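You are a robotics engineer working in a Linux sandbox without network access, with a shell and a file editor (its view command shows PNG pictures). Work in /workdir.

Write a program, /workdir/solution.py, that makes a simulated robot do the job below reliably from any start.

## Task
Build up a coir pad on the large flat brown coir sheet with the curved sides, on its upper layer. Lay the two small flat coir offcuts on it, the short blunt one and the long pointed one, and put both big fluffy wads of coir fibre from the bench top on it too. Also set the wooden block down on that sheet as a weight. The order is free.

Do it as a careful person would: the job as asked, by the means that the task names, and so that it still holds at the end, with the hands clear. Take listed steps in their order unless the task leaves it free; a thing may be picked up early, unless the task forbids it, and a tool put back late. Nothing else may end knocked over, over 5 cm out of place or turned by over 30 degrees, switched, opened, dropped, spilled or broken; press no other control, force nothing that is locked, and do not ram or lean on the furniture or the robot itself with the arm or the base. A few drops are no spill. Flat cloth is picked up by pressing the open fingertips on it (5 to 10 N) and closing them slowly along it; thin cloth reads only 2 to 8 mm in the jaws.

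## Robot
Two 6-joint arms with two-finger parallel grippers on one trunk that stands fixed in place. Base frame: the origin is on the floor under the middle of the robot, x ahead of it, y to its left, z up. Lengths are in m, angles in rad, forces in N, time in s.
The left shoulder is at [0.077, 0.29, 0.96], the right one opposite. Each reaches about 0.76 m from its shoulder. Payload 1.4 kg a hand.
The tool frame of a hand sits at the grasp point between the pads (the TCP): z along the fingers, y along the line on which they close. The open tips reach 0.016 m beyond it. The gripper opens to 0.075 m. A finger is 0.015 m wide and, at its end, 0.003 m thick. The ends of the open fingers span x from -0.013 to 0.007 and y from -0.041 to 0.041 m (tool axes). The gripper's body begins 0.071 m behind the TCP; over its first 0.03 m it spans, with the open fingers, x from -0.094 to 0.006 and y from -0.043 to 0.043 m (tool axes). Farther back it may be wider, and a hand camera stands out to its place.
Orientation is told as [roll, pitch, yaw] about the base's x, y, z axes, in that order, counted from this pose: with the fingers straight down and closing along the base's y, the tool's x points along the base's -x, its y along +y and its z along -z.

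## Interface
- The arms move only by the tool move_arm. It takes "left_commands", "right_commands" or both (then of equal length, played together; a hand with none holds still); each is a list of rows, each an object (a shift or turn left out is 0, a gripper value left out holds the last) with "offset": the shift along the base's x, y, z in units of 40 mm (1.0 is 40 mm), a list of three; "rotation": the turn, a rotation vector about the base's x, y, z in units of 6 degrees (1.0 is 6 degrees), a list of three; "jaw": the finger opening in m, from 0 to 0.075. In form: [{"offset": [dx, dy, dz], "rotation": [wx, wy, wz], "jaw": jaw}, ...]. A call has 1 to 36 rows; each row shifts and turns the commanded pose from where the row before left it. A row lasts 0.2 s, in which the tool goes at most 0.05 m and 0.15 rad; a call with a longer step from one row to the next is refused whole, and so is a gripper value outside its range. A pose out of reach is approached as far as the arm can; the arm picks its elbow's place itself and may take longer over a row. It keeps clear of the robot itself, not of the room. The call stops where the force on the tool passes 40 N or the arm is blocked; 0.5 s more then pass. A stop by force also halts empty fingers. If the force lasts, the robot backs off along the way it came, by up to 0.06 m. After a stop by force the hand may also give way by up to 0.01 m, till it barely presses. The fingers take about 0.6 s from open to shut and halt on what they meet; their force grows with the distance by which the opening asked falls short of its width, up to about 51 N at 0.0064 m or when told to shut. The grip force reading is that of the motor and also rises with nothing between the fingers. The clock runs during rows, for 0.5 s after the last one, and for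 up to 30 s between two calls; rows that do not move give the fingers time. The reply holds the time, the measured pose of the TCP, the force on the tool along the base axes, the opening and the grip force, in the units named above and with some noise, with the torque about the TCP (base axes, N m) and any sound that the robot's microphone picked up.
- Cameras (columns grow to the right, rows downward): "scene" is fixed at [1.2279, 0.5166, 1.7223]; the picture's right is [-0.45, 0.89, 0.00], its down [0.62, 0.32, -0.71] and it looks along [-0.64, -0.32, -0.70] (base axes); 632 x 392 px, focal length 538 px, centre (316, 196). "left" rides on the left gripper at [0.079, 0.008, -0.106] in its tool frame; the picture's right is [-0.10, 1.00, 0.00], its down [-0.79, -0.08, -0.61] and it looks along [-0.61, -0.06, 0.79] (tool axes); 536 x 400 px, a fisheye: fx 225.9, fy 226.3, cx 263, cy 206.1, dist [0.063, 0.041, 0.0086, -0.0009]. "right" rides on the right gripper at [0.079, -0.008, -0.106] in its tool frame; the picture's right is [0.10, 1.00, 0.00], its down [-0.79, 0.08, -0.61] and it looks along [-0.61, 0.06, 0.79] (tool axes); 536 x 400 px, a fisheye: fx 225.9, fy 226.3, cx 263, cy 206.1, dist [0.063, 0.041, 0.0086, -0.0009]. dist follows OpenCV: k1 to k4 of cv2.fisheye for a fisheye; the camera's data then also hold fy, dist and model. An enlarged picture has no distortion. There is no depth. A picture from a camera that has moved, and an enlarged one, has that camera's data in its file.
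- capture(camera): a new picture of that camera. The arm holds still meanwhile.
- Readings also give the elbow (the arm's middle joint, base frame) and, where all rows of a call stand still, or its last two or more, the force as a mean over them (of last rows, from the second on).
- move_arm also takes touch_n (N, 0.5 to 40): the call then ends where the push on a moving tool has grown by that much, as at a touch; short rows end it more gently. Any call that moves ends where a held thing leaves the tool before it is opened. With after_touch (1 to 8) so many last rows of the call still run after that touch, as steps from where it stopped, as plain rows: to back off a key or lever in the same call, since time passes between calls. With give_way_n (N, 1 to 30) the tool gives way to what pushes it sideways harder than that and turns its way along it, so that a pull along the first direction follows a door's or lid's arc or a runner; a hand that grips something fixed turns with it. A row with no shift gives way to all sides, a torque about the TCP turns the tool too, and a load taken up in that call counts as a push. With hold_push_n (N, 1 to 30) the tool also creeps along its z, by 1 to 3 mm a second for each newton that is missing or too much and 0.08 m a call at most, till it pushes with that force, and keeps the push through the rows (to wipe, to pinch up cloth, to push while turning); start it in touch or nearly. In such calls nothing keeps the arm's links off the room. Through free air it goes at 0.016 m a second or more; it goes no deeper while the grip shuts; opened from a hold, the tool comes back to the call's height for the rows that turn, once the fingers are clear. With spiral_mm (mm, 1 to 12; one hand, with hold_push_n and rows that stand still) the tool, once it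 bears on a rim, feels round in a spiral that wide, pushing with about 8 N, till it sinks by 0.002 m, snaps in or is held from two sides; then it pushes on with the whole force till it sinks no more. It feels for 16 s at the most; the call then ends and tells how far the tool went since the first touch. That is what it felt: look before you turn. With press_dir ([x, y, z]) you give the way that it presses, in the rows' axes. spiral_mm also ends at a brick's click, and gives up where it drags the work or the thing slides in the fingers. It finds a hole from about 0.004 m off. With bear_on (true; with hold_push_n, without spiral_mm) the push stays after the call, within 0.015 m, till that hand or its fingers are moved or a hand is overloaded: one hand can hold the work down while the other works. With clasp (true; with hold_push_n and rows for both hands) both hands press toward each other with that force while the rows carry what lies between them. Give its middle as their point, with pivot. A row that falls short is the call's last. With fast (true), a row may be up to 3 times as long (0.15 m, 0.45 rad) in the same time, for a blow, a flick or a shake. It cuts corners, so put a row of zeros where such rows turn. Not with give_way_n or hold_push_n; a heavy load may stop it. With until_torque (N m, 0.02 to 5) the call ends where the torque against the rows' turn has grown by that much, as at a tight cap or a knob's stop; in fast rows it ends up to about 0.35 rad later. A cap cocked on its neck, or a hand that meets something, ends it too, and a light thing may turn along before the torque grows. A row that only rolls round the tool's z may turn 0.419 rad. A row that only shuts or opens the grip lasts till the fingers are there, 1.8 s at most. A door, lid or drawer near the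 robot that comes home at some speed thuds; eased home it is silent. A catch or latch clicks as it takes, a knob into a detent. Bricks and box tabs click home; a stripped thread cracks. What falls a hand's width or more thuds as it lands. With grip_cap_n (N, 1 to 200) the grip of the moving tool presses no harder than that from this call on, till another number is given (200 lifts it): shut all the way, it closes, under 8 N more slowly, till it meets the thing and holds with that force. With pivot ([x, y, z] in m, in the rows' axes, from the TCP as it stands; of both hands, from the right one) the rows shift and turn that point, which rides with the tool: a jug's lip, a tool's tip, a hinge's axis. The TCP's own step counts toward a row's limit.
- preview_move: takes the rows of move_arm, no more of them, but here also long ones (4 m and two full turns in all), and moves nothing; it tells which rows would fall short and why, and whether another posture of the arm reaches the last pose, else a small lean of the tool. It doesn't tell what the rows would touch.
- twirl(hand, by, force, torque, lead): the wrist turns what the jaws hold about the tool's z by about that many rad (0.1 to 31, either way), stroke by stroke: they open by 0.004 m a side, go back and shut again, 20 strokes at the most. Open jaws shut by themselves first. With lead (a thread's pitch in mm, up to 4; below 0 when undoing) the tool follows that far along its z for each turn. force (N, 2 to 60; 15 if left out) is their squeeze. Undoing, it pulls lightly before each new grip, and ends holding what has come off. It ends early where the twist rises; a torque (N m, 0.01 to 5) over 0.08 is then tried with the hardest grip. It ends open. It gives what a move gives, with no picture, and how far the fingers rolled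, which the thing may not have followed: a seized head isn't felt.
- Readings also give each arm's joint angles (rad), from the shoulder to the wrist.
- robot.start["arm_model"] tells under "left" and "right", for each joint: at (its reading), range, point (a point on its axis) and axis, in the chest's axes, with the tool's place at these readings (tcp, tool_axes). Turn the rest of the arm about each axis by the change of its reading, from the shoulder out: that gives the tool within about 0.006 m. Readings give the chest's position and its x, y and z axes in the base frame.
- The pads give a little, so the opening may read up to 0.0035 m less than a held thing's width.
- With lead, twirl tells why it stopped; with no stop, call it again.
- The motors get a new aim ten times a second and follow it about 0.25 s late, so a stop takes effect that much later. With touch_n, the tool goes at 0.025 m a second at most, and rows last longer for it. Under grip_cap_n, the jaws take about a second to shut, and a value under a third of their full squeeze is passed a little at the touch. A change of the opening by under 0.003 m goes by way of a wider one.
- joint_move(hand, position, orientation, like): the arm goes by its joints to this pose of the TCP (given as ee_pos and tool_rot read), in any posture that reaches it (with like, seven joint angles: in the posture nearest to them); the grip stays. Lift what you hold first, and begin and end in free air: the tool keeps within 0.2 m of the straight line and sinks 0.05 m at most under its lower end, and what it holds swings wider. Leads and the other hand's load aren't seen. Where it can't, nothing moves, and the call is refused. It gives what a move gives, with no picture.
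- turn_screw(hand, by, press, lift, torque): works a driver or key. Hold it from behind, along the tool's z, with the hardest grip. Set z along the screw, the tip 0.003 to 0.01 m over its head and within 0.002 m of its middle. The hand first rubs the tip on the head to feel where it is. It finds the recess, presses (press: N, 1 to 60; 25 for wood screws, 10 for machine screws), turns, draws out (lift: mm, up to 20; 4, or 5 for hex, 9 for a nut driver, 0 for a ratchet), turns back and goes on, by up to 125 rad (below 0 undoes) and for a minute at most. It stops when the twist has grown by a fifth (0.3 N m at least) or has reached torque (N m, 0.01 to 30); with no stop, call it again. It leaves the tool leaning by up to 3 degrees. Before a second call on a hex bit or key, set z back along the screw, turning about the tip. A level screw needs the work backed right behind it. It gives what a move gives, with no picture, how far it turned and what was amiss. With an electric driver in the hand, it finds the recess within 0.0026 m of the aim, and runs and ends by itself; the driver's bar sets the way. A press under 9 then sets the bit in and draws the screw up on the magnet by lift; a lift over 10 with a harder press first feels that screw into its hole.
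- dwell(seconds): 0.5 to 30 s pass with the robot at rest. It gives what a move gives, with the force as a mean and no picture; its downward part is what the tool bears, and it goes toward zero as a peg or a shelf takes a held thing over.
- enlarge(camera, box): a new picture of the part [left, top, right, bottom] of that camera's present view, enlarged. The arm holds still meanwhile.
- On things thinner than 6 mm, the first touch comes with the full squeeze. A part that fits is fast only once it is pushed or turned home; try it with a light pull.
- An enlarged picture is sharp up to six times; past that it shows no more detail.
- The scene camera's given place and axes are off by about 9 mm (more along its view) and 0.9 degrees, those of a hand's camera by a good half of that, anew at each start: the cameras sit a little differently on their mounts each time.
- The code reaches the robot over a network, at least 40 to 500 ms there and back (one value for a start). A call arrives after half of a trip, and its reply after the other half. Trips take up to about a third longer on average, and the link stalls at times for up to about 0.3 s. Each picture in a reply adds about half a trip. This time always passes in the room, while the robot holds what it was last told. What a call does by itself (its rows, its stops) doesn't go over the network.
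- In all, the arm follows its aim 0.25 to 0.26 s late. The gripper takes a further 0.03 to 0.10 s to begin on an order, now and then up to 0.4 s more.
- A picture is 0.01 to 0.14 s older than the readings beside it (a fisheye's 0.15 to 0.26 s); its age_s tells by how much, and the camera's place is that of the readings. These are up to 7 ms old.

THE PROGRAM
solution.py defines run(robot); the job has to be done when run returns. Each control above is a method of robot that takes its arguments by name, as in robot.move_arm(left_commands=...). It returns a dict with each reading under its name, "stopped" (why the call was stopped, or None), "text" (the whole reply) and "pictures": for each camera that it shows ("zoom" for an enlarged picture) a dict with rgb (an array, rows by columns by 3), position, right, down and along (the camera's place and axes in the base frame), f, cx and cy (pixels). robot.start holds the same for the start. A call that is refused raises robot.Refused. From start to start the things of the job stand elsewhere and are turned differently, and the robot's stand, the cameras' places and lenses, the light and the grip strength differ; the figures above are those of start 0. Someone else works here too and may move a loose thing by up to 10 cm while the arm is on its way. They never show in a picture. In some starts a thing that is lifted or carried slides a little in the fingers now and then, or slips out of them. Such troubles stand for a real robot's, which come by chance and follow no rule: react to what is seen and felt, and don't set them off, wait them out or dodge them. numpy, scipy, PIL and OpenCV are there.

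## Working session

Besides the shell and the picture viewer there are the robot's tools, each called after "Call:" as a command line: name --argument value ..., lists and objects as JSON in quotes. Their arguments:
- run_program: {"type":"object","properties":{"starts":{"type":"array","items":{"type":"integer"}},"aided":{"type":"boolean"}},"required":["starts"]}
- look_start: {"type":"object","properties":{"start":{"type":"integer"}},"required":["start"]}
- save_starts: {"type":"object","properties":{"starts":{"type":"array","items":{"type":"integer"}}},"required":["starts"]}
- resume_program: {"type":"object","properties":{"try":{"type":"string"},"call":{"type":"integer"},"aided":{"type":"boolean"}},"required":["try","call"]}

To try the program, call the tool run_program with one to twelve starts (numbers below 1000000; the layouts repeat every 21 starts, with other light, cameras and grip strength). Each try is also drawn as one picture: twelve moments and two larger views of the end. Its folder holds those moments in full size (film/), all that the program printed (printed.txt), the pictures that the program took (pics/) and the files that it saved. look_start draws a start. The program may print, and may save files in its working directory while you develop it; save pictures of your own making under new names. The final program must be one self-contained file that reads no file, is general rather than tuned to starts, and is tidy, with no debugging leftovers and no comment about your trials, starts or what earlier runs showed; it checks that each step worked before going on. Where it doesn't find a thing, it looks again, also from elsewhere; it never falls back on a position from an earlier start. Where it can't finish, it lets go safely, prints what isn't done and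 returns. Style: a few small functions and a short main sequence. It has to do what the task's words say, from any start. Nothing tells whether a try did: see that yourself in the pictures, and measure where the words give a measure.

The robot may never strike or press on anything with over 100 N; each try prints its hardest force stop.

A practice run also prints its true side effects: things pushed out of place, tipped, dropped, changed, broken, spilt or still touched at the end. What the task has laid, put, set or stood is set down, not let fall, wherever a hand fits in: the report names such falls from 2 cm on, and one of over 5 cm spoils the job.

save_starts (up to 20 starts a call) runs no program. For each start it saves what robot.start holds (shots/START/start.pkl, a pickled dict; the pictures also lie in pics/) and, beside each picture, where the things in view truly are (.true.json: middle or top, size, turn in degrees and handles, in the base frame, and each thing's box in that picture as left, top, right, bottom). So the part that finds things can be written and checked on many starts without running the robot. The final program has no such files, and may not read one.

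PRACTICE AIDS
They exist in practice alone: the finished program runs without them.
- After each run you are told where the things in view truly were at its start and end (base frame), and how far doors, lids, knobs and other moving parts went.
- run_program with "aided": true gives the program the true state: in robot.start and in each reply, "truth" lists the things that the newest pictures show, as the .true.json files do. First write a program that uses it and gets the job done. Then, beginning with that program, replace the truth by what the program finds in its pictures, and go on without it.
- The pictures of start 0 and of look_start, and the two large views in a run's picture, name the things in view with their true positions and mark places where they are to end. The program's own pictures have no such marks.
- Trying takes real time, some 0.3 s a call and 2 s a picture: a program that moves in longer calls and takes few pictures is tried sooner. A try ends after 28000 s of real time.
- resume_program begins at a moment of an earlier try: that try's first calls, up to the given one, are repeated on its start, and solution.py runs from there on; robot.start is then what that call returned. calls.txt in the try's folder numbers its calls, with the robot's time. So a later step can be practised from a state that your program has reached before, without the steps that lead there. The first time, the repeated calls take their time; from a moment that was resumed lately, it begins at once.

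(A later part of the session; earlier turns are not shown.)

```bash
cd /workdir; sed -n 345,800p solution.py
```

```text
    def smooth(self, values, length):
        """Local mean over what is in sight."""
        blur = lambda a: cv2.GaussianBlur(a.astype(np.float32), (0, 0), length / self.cell)
        return blur(values * self.seen) / (blur(self.seen) + 1e-3)


def fingertip_pixel(pic, expected):
    """A fingertip in front of the sheet: the topmost point of the grey that reaches into the brown."""
    col, row = expected.astype(int)
    window = pic["rgb"][row - 30:row + 35, col - 35:col + 35].astype(float)
    warmth = ndimage.gaussian_filter(window[..., 0] - window[..., 2], 0.7)
    parts, _ = ndimage.label(ndimage.binary_opening(warmth < 0.55 * np.median(warmth[:30]), np.ones((3, 2))))
    rows, cols = np.nonzero(parts == np.bincount(parts[-1], minlength=2)[1:].argmax() + 1)
    if not len(rows) or rows[0] == 0 or np.ptp(cols[rows < rows[0] + 8]) > 16:
        raise Failed("the fingertips are not to be seen")
    return col - 35 + cols[rows <= rows[0] + 2].mean(), row - 30 + rows[0]


def mount_error(pic):
    """How far a hand's camera sits from its supposed place, judged by the fingertips."""
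    tips = np.array([finger_points(pic, side, FINGERTIP) for side in (-1, 1)])
    seen = [fingertip_pixel(pic, expected) for expected in project(pic, tips)]

    def misfit(shift):
        return np.append(project(pic, tips - pic["hand"][1] @ shift) - seen, shift / 0.005)

    fit = optimize.least_squares(misfit, np.zeros(3), x_scale=0.005)
    if np.abs(fit.fun[:4]).max() > 3 or np.linalg.norm(fit.x) > 0.03:
        raise Failed("the fingertips are not to be made out")
    return fit.x


def grain_matches(pics, centre):
    """Places in the sheet's grain that two pictures both show, as each of them sees them."""
    sift, places, marks = cv2.SIFT_create(contrastThreshold=0.006), [], []
    for pic in pics:
        view = View(pic, centre, 0.22, 0.001)
        grey = np.clip(128 * view.green / (view.smooth(view.green, 0.01) + 0.01), 0, 255)
        coir = ndimage.binary_erosion(view.seen & (view.warmth > 0.2) & (view.red > 0.5), iterations=3)
        points, found = sift.detectAndCompute(grey.astype(np.uint8), coir.astype(np.uint8))
        if len(points) < 30:
            raise Failed("the sheet's grain is not to be seen")
        places.append(view.origin + view.cell * np.array([p.pt[::-1] for p in points]))
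        marks.append(found)
    pairs = np.array([(places[0][a.queryIdx], places[1][a.trainIdx])
                      for a, b in cv2.BFMatcher().knnMatch(*marks, 2) if a.distance < 0.8 * b.distance])
    if len(pairs) >= 25:
        pairs = pairs[cv2.findHomography(pairs[:, 0], pairs[:, 1], cv2.RANSAC, 0.0012)[1].ravel() > 0]
    if len(pairs) < 25:
        raise Failed("the pictures of the sheet do not match")
    return pairs[:, 0], pairs[:, 1]


def wrist_error(pics, centre):
    """The turn of the hand about its TCP that makes two pictures of the sheet agree."""
    places = grain_matches(pics, centre)

    def landing(pic, seen, turn, shift):
        pos, turn = pic["hand"][0], Rot.from_rotvec(turn)
        eye = pos + shift + turn.apply(pic["position"] - pos)
        rays = turn.apply(np.insert(seen, 2, BENCH, 1) - pic["position"])
        return eye[:2] + rays[:, :2] * (BENCH - eye[2]) / rays[:, 2:]

    def misfit(x):
        turn, play, shift, lift = x[:3] * 0.1, x[3:6] * 0.01, x[6:9] * 0.002, UP * x[9] * 0.005
        first = landing(pics[0], places[0], turn - play, lift - shift)
        second = landing(pics[1], places[1], turn + play, lift + shift)
        size = np.linalg.det(np.cov(first.T) @ np.linalg.inv(np.cov(places[0].T))) ** 0.25
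        return np.append((first - second) / (0.0005 * size), x)

    turn = optimize.least_squares(misfit, np.zeros(10)).x[:3] * 0.1
    if np.linalg.norm(turn) > 0.25:
        raise Failed("the pictures of the sheet do not agree")
    return turn


# ---------------------------------------------------------------- finding things

def best_match(view, score, outline, band, angles):
    """The pose at which an outline has most score inside and least around it, and by how much."""
    half = int((np.linalg.norm(outline, axis=1).max() + band) / view.cell) + 1
    best = -np.inf, None
    for angle in angles:
        shape = np.zeros((2 * half + 1, 2 * half + 1), np.uint8)
        corners = np.round(turned(outline, angle)[:, ::-1] / view.cell + half).astype(np.int32)
        shape = cv2.fillPoly(shape, [corners], 1) > 0
        ring = view.grown(shape, band) & ~shape
        fit = cv2.filter2D(score.astype(np.float32), -1, shape / shape.sum() - ring / ring.sum(),
                           borderType=cv2.BORDER_CONSTANT)
        if fit.max() > best[0]:
            best = fit.max(), Pose(view.xy.reshape(-1, 2)[fit.argmax()], angle)
    return best


def fit_edges(view, outline_of, start, steps):
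    """The parameters that lay an anticlockwise outline on the edges of something brown."""
    def misfit(x, brown, width):
        corners = outline_of(start + x * steps)
        sides = np.roll(corners, -1, 0) - corners
        lengths = np.linalg.norm(sides, axis=1) + 1e-9
        points = corners + np.linspace(0.05, 0.95, 10)[:, None, None] * sides
        inward = turned(sides, 90) / lengths[:, None] * width
        inner, outer = (view.sample(brown, (points + way).reshape(-1, 2)) for way in (inward, -inward))
        return np.average((outer - inner).reshape(10, -1).mean(0), weights=lengths)

    x = np.zeros(len(start))
    for width in (0.006, 0.002):
        brown = cv2.GaussianBlur(view.brown, (0, 0), width / view.cell)
        simplex = x + np.vstack([0 * x, np.eye(len(x))]) * width / 0.006
        x = optimize.minimize(misfit, x, (brown, width), "Nelder-Mead",
                              options={"initial_simplex": simplex, "xatol": 0.02}).x
    return start + x * steps


def find_sheet(pic, near, half, angles=range(-180, 180, 6)):
    """The sheet's pose (headed to its broad end) and the scale at which it appears, or None."""
    view = View(pic, near, half, 0.005)
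    quality, pose = best_match(view, view.brown, SHEET, 0.015, angles)
    if quality < 1.0:
        return None
    x = fit_edges(View(pic, pose.xy, 0.28), lambda x: world(Pose(x[:2], x[2]), SHEET * x[3]),
                  np.array([*pose.xy, pose.angle, 1]), [0.006, 0.006, 3, 0.03])
    return Pose(x[:2], x[2]), x[3]


def patch_of(points):
    centre = points.mean(0)
    pose = Pose(centre, wrap(heading(np.linalg.eigh(np.cov(points.T))[1][:, 1]), 180))
    return Patch(*pose, local(pose, points))


def reversed_patch(patch):
    return Patch(patch.xy, wrap(patch.angle + 180), -patch.points)


def bare_bench(view):
    """Mask of the large pale areas."""
    bench = np.zeros_like(view.seen)
    for mask in view.patches(view.grown(view.grown(view.bare, -0.002), 0.002), 0.001, np.inf):
        bench |= mask & (np.percentile(view.blue[mask], 75) > 0.7)
    return bench


def on_sheet(sheet, xy, margin=0.025):
    """Whether a place lies within the sheet's upper layer, by a margin."""
    return cv2.pointPolygonTest(UPPER_LAYER, local(sheet, xy).tolist(), True) > margin


def find_offcuts(pic, near, half, sheet):
    """Narrow coir-coloured strips on the bare bench, each headed to its broader end."""
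    view = View(pic, near, half, 0.001 if half < 0.2 else 0.002)
    covered = view.grown(view.inside(world(sheet, SHEET)), 0.006)
    bench = bare_bench(view) | covered
    white = bench & (view.warmth < 0.12)    # the floor is browner, even where it is as bright
    enclosed = view.grown(view.grown(bench, 0.03), -0.029) & ~covered
    coir = view.seen & enclosed & (view.smooth(view.warmth, 0.001) > 0.21) & (view.red > 0.3)
    strips = []
    for mask in view.patches(view.grown(view.grown(coir, -0.003), 0.003), 0.0008, 0.005):
        strip = patch_of(view.xy[mask])
        length, width = np.ptp(strip.points, axis=0)
        hue = np.median((view.red - view.green)[mask] / ((view.red - view.blue)[mask] + 1e-6))
        ring = view.grown(mask, 0.012) & ~view.grown(mask, 0.005) & ~covered
        coir_like = 0.3 < hue < 0.62 and np.median(view.warmth[mask]) > 0.26
        strip_like = 0.018 < width < 0.05 and 0.04 < length < 0.19 and view.grown(mask, -0.008).any()
        contrast = view.blue[ring] / (np.median(view.blue[mask]) + 1e-6)
        on_bench = np.mean(white[ring] & (contrast > 1.45) & (contrast < 3.5)) > 0.5
        if coir_like and strip_like and on_bench and view.seen[ring].mean() > 0.93:
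            strips.append(strip if np.mean(strip.points[:, 0]**3) < 0 else reversed_patch(strip))
    return [strip for strip in strips if np.linalg.norm(strip.xy - near) < 0.75 * half]


def find_overhangs(pic, sheet):
    """The ends of offcuts that stick out over the sheet's rim, on the side from which they came."""
    view = View(pic, sheet.xy, 0.26)
    covered = view.grown(view.inside(world(sheet, SHEET)), 0.005)
    x, y = np.moveaxis(local(sheet, view.xy), -1, 0)
    beside = (view.brown > 0) & ~covered & (y < 0) & (abs(x) < 0.165)
    return [view.xy[mask] for mask in view.patches(beside, 0.00012, 0.0015)
            if covered[view.grown(mask, 0.003)].any()]


def fluffy(view):
    """Mask of loose fibre: dark brown, and grainy in every direction."""
    down, across = np.gradient(cv2.GaussianBlur(np.log(view.red + 0.08), (0, 0), 0.7))
    a, b, c = (view.smooth(v, 0.006) for v in (down * down, across * across, down * across))
    grain = np.sqrt(np.maximum((a + b) / 2 - np.hypot((a - b) / 2, c), 0))
    light = view.smooth(view.red, 0.006)
    grain /= light + 0.2
    warm = view.seen & (view.smooth(view.warmth, 0.003) > 0.25) & (light > 0.27)
    strongest = view.smooth(grain * warm, 0.025)[view.grown(view.seen, -0.02)].max(initial=0)
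    fibre = ndimage.binary_fill_holes(warm & (grain > np.clip(0.33 * strongest, 0.016, 0.028)))
    return view.grown(view.grown(fibre, -0.02), 0.02)


def silhouette(view, block):
    """The outline that the block casts on the plane of a view."""
    eye = np.array(view.pic["position"])
    foot, drop = world(block, CORNERS * BLOCK[:2]) - eye[:2], eye[2] - BENCH
    corners = np.vstack([eye[:2] + foot * (drop - view.height) / (drop - z) for z in (0, BLOCK[2])])
    return corners[cv2.convexHull(corners.astype(np.float32), returnPoints=False).ravel()]


def find_wads(pic, near, half, sheet, blocks):
    """The big wads in a picture; two that touch are told apart."""
    view = View(pic, near, half, 0.002, 0.02)
    fibre, bench, wads = fluffy(view), bare_bench(view) | view.inside(world(sheet, SHEET)), []
    for block in blocks:
        fibre = view.grown(view.grown(fibre & ~view.inside(silhouette(view, block)), -0.02), 0.02)
    for mask in view.patches(fibre, 0.006, 0.065):
        points, ring = view.xy[mask], view.grown(mask, 0.035) & ~view.grown(mask, 0.01) & view.seen
        around = view.xy[ring & bench].astype(np.float32)
        if (len(around) <= 0.3 * ring.sum()
                or cv2.pointPolygonTest(cv2.convexHull(around), points.mean(0).tolist(), True) < 0.01):
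            continue
        along = patch_of(points).points[:, 0]
        if len(points) * view.cell**2 < 0.024 or np.ptp(along) < 0.25:
            wads.append(patch_of(points))
            continue
        counts, cuts = np.histogram(along, 12, tuple(np.percentile(along, [30, 70])))
        beyond = along > cuts[counts.argmin()]
        wads += [patch_of(points[beyond]), patch_of(points[~beyond])]
    return [wad for wad in wads if np.abs(wad.xy - near).max() < half - 0.07]


def fit_block(pic, block):
    """The pose of the block on the bare bench, from a close guess, and how well it fits."""
    view = View(pic, block.xy, 0.14, 0.002, BLOCK[2])
    x = fit_edges(view, lambda x: silhouette(view, Pose(x[:2], x[2])),
                  np.array([*block.xy, block.angle]), [0.005, 0.005, 5])
    block = Pose(x[:2], x[2])
    inside = view.inside(silhouette(view, block))
    return block, view.brown[inside].mean() - view.brown[view.grown(inside, 0.01) & ~inside].mean()


def find_block(pic, near, half, sheet):
    """The pose of the wooden block beside the sheet, in a list that is empty if it isn't there."""
    view = View(pic, near, half, 0.002, BLOCK[2] / 2)
    other = fluffy(view) | view.inside(world(sheet, SHEET)) | (view.warmth > 0.6)
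    score = np.where(view.bare, view.brown, np.maximum(view.brown, 0) * ~other)
    quality, pose = best_match(view, score, CORNERS * (BLOCK[:2] + 0.006), 0.02, range(-90, 90, 6))
    return [fit_block(pic, pose)[0]] if quality > 1.25 else []


def relief(view):
    """The light and dark of a view at the scale of wood grain, from -1 to 1."""
    light = np.log(view.green + 0.03)
    return np.tanh((view.smooth(light, 0.0012) - view.smooth(light, 0.005)) / 0.15) * view.seen


def cut_out(view, values, pose, size):
    """The values within a rectangle, millimetre by millimetre in its own axes."""
    grid = np.stack(np.meshgrid(*[np.arange(-s / 2, s / 2, 0.001) for s in size], indexing="ij"), -1)
    return view.sample(values, world(pose, grid.reshape(-1, 2))).reshape(grid.shape[:2])


def block_grain(pic, block):
    view = View(pic, block.xy, 0.1, 0.001, BLOCK[2])
    return cut_out(view, relief(view), block, BLOCK[:2] - 0.016)


def find_grain(pic, near, half, grain):
    """The pose of the block, known by the grain of its top, in a list that may be empty."""
    shades = relief(View(pic, near, half, 0.001, BLOCK[2]))
    middle, least, found = (len(shades) - 1) / 2, 0.5 * np.sum(grain**2), []
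    for angle in range(-180, 180, 3):
        turn = cv2.getRotationMatrix2D((middle, middle), -angle, 1)
        misfit = cv2.matchTemplate(cv2.warpAffine(shades, turn, shades.shape), grain, cv2.TM_SQDIFF)
        if misfit.min() < least:
            cell = np.unravel_index(misfit.argmin(), misfit.shape) - (np.array(misfit.shape) - 1) / 2
            least, found = misfit.min(), [Pose(near + turned(cell * 0.001, angle), angle)]
    return found


def sheet_face(pic, sheet):
    """The brightness of the sheet in its own axes, and a mask of its upper layer."""
    view = View(pic, sheet.xy, 0.26, 0.001)
    inner = view.grown(view.inside(world(sheet, UPPER_LAYER)) & view.seen, -0.008)
    return [cut_out(view, values.astype(np.float32), sheet, (0.4, 0.24))
            for values in (np.log(view.green + 0.03), inner)]


def something_new(before, after):
    """Whether a later face of the sheet shows a thing on its upper layer that an earlier one doesn't."""
    def blur(values, width):
        weight = cv2.GaussianBlur(inner, (0, 0), width) + 1e-3
        return cv2.GaussianBlur(values * inner, (0, 0), width) / weight

    (old, _), (new, inner) = before, after
    grey = [np.clip(128 + 400 * (face - blur(face, 12)), 0, 255).astype(np.uint8) for face in (new, old)]
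    flow = cv2.calcOpticalFlowFarneback(*grey, None, 0.5, 3, 61, 3, 5, 1.1, 0)
    old = ndimage.map_coordinates(old, np.indices(old.shape) + np.moveaxis(flow, -1, 0)[::-1], order=1)
    change = blur(abs(blur(new - old, 1.5) - blur(new - old, 12)), 5)
    return np.sum((change > 0.075) * inner) > 300


# ---------------------------------------------------------------- getting one's bearings

def first_sight(robot, arm):
    """The rough pose of the sheet, from the fixed camera or else from a hand's."""
    middle = np.array([0.45, 0.0])
    found = find_sheet(robot.capture(camera="scene")["pictures"]["scene"], middle, 0.5)
    for y in (0.0, -0.15, 0.1, -0.3):
        found = found or find_sheet(arm.look(middle + [0, y], -90 * arm.sign, 0.26), middle, 0.5)
    if found is None:
        raise Failed("the large sheet is not to be seen")
    return found[0]


def first_good(action, choices):
    """What an action gives with the first of some choices that lets it work."""
    for choice in choices[:-1]:
        with contextlib.suppress(Failed):
            return action(*choice)
    return action(*choices[-1])


def calibrate(arm, sheet):
    """Measure the errors of a hand's camera and wrist, from pictures of the sheet."""
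    def look(x, aside, back):
        return arm.look(world(sheet, [x, 0]) + [0, aside * arm.sign], -90 * arm.sign, back)

    def mount(x, aside):
        return mount_error(look(x, aside, 0.095))

    def wrist(aside, back):
        return wrist_error([look(x, aside, back) for x in (-0.07, 0.08)], sheet.xy)

    arm.mount += first_good(mount, [(0.03, 0.06), (0.01, 0.035), (0.05, 0.085), (0.06, 0.035), (0.0, 0.085)])
    turn = first_good(wrist, [(0.04, 0.16), (0.06, 0.14), (0.02, 0.19)])
    arm.sag += attitude(-arm.bearing(sheet.xy)).apply(turn)


def view_sheet(arm, sheet):
    """Look at the whole sheet. Gives its pose, the picture, and the error of the hand's height."""
    for aside, back in ((0.0, 0.22), (0.04, 0.26), (-0.04, 0.26)):
        pic = arm.look(sheet.xy + [0, aside], -90 * arm.sign, back)
        found = find_sheet(pic, sheet.xy, 0.4, sheet.angle + np.arange(-48, 49, 6))
        if found and abs(found[1] - 1) < 0.07:
            return found[0], pic, (pic["position"][2] - BENCH) * (1 / found[1] - 1)
    raise Failed("the large sheet is not to be seen")


def search(arm, sheet, spots, find):
    """Look at one spot after another, in the sheet's axes, and list what the first good look shows."""
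    for spot in world(sheet, spots):
        with contextlib.suppress(OutOfReach):
            found = find(arm.look(spot, -90 * arm.sign, 0.24), spot, 0.3)
            if found:
                return found
    return []


def choose(things, key):
    if not things:
        raise Failed("it is not to be seen")
    return min(things, key=key)


def home_in(arm, thing, find, yaw_of, back):
    """Look at a thing from straight over it, and follow it if it has moved. Gives it and the picture."""
    for extra in (0, 0, 0.08, 0, 0, 0.12, 0, 0):
        yaw = yaw_of(thing)
        pic = arm.look(thing.xy, yaw, back + extra)
        found = find(pic, thing.xy, 0.18 + extra)
        if found:
            last, thing = thing, choose(found, lambda t: np.linalg.norm(t.xy - thing.xy))
            steady = np.linalg.norm(thing.xy - last.xy) < 0.025 and abs(wrap(yaw_of(thing) - yaw)) < 30
            if steady and not extra:
                return thing, pic
    raise Failed("it was lost from sight")


# ---------------------------------------------------------------- offcuts

def kind_of(strip):
    return POINTED if np.ptp(strip.points[:, 0]) > 0.092 else BLUNT


def pinch_line(strip):
    """The stretch of a strip's midline on which the fingertips go."""
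    along, across = strip.points.T
    middle = max(along.max() - 0.047, (along.max() + along.min()) / 2)
    reach = min(0.03, 0.35 * np.ptp(along))
    ends = world(strip, [[x, across[abs(along - x) < 0.006].mean()]
                         for x in (middle - reach, middle + reach)])
    return Pose(ends.mean(0), heading(ends[1] - ends[0]))


def tail_side(strip, line):
    """To which side of a line along a strip its narrow end bends: 1 for left, -1 for right."""
    tip = world(strip, strip.points[strip.points[:, 0].argmin()])
    return np.sign(local(line, tip)[1])


def easiest_turn(arm, poses, turns):
    """Of some turns of the hand against a thing, the one that twists the wrist least."""
    return min(turns, key=lambda turn: max(abs(wrap(p.angle + turn - arm.bearing(p.xy))) for p in poses))


def level_fingertips(arm, force):
    """Roll the pressing hand till the load passes from one fingertip to the other; settle between."""
    yaw = arm.rot.as_euler("ZXY", degrees=True)[0]
    axis = attitude(yaw).apply([1, 0, 0])
    roll = lambda: arm.rot.as_euler("ZXY", degrees=True)[1]
    rolls, moments = [], []
    for _ in range(12):
        arm.press(force, [{"rotation": (-axis * 0.1).tolist()}] * 2)
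        rolls.append(roll())
        moments.append(axis @ arm.read("moment"))
        if len(rolls) > 2 and min(moments[-2:]) > min(moments) + 0.8 * force * arm.gap:
            break
    else:
        raise Failed("the fingertips did not both come to bear")
    middle = (min(moments) + max(moments)) / 2
    n = np.flatnonzero(np.array(moments[:-1]) < middle)[-1]
    level = np.interp(middle, moments[n:n + 2], rolls[n:n + 2])
    for _ in range(3):
        arm.press(force, [{"rotation": (axis * (level - roll()) / 6).tolist()}, {}])


def pinch(arm, xy, yaw, behind, opening):
    """Press both fingertips on a strip and close them slowly, so that it rises in a loop."""
    rot = attitude(yaw, roll=4)
    xy = xy - turned([behind, 0], yaw)               # the fingertips bear on their far corners
    xy = xy - turned([0.003, 0], arm.bearing(xy))    # a pressing hand creeps outward
    arm.move(above(xy, 0.06), rot, jaw=opening, within=0.02)
    arm.move(above(xy, TIP + 0.014), rot, within=0.002)
    arm.press(6, [{}] * 10)
    level_fingertips(arm, 6)
    arm.press(3, [{}] * 5)
    arm.stroke(3, 0.03)
    arm.stroke(3, 0)
    arm.grip(200, 0.0008)


def leave_offcut(arm, kind, pos, rot, angle, side):
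    """Trail a strip's tail along the sheet, and let go with the loop leaning to the tail's side."""
    way = np.append(turned([1, 0], angle), 0)
    rot = arm.eased(pos, Rot.from_rotvec(-way * side * kind.lean, degrees=True) * rot)
    arm.rise(kind.height, step=0.015)
    arm.via(above(pos - way * kind.lead, kind.height), rot, step=0.02)
    if kind.lead:
        arm.via(pos - 0.6 * way * kind.lead + UP * 0.006, rot, step=0.012)
    arm.move(pos, rot, step=0.012)
    arm.release(0.055, -kind.sink * UP)
    arm.rise(0.07, step=0.015)


def pat(arm, xy, rot):
    """Press out the crease that a pinch leaves."""
    arm.move(above(xy, 0.06), rot, jaw=0.008, within=0.008)
    arm.move(above(xy, 0.03), rot, step=0.01)
    arm.press(4, [{}] * 16)
    arm.rise(0.07, step=0.01)
```

```bash
cd /workdir; mkdir -p /tmp/v; python3 - <<'E'
import glob,cv2,numpy as np
ims=[]
for s in range(300,312):
    f=sorted(glob.glob(f'runs/063_start{s}/pics/*_left.png'))[-1]
    im=cv2.imread(f); cv2.putText(im,str(s),(10,30),0,1,(0,0,255),2); ims.append(im)
cv2.imwrite('/tmp/v/end063.png',np.vstack([np.hstack(ims[i:i+3]) for i in range(0,12,3)]))
rows=[]
for s,ns in ((304,['072_right','078_right','108_right','111_right']),(310,['076_right','082_right','110_right','113_right']),(307,['223_left','228_left','241_left','244_left']),(307,['248_left','253_left','258_left','265_left'])):
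    r=[]
    for n in ns:
        im=cv2.imread(f'runs/063_start{s}/pics/{n}.png'); cv2.putText(im,f'{s} {n}',(10,30),0,.8,(0,0,255),2); r.append(im)
    rows.append(np.hstack(r))
cv2.imwrite('/tmp/v/retry063.png',np.vstack(rows))
E
sed -n 78,110p runs/063_start304/calls.txt | tr '\n' ';'; echo; echo; sed -n 82,112p runs/063_start310/calls.txt | tr '\n' ';'; echo; echo; sed -n 222,290p runs/063_start307/calls.txt | tr '\n' ';'
```

```text
78 108.4 s move_arm;79 109.5 s move_arm;80 111.1 s move_arm;81 114.5 s move_arm;82 127.9 s move_arm;83 129.1 s move_arm;84 130.8 s move_arm;85 132.5 s move_arm;86 137.7 s move_arm;87 138.5 s move_arm;88 139.7 s dwell;89 139.8 s capture;90 142.0 s move_arm;91 143.1 s dwell;92 143.4 s capture;93 145.1 s move_arm;94 146.1 s move_arm;95 147.2 s dwell;96 147.3 s capture;97 148.8 s move_arm;98 149.6 s move_arm;99 150.4 s move_arm;100 153.0 s move_arm;101 154.1 s move_arm;102 155.1 s move_arm;103 156.1 s move_arm;104 157.1 s move_arm;105 158.2 s move_arm;106 159.2 s move_arm;107 160.2 s move_arm;108 161.2 s move_arm;109 162.8 s move_arm;110 166.7 s move_arm;

82 142.6 s move_arm;83 143.7 s move_arm;84 149.1 s move_arm;85 150.5 s move_arm;86 151.9 s dwell;87 152.3 s capture;88 155.0 s move_arm;89 156.4 s dwell;90 156.8 s capture;91 159.1 s move_arm;92 160.4 s move_arm;93 161.8 s dwell;94 162.2 s capture;95 164.1 s move_arm;96 165.2 s move_arm;97 166.3 s move_arm;98 167.4 s move_arm;99 170.3 s move_arm;100 171.6 s move_arm;101 172.9 s move_arm;102 174.2 s move_arm;103 175.5 s move_arm;104 176.8 s move_arm;105 178.1 s move_arm;106 179.4 s move_arm;107 180.7 s move_arm;108 182.6 s move_arm;109 188.8 s move_arm;110 193.5 s move_arm;111 195.0 s move_arm;112 196.5 s move_arm;

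222 387.7 s move_arm;223 388.9 s dwell;224 389.2 s capture;225 391.5 s move_arm;226 392.7 s dwell;227 392.9 s capture;228 396.4 s move_arm;229 397.6 s move_arm;230 398.6 s move_arm;231 399.5 s move_arm;232 401.1 s move_arm;233 402.0 s move_arm;234 403.6 s move_arm;235 404.9 s move_arm;236 406.2 s move_arm;237 410.3 s move_arm;238 412.1 s move_arm;239 413.4 s move_arm;240 417.0 s move_arm;241 419.7 s move_arm;242 421.7 s move_arm;243 422.6 s move_arm;244 424.8 s move_arm;245 426.0 s dwell;246 426.2 s capture;247 427.9 s move_arm;248 429.2 s dwell;249 429.4 s capture;250 434.3 s move_arm;
```

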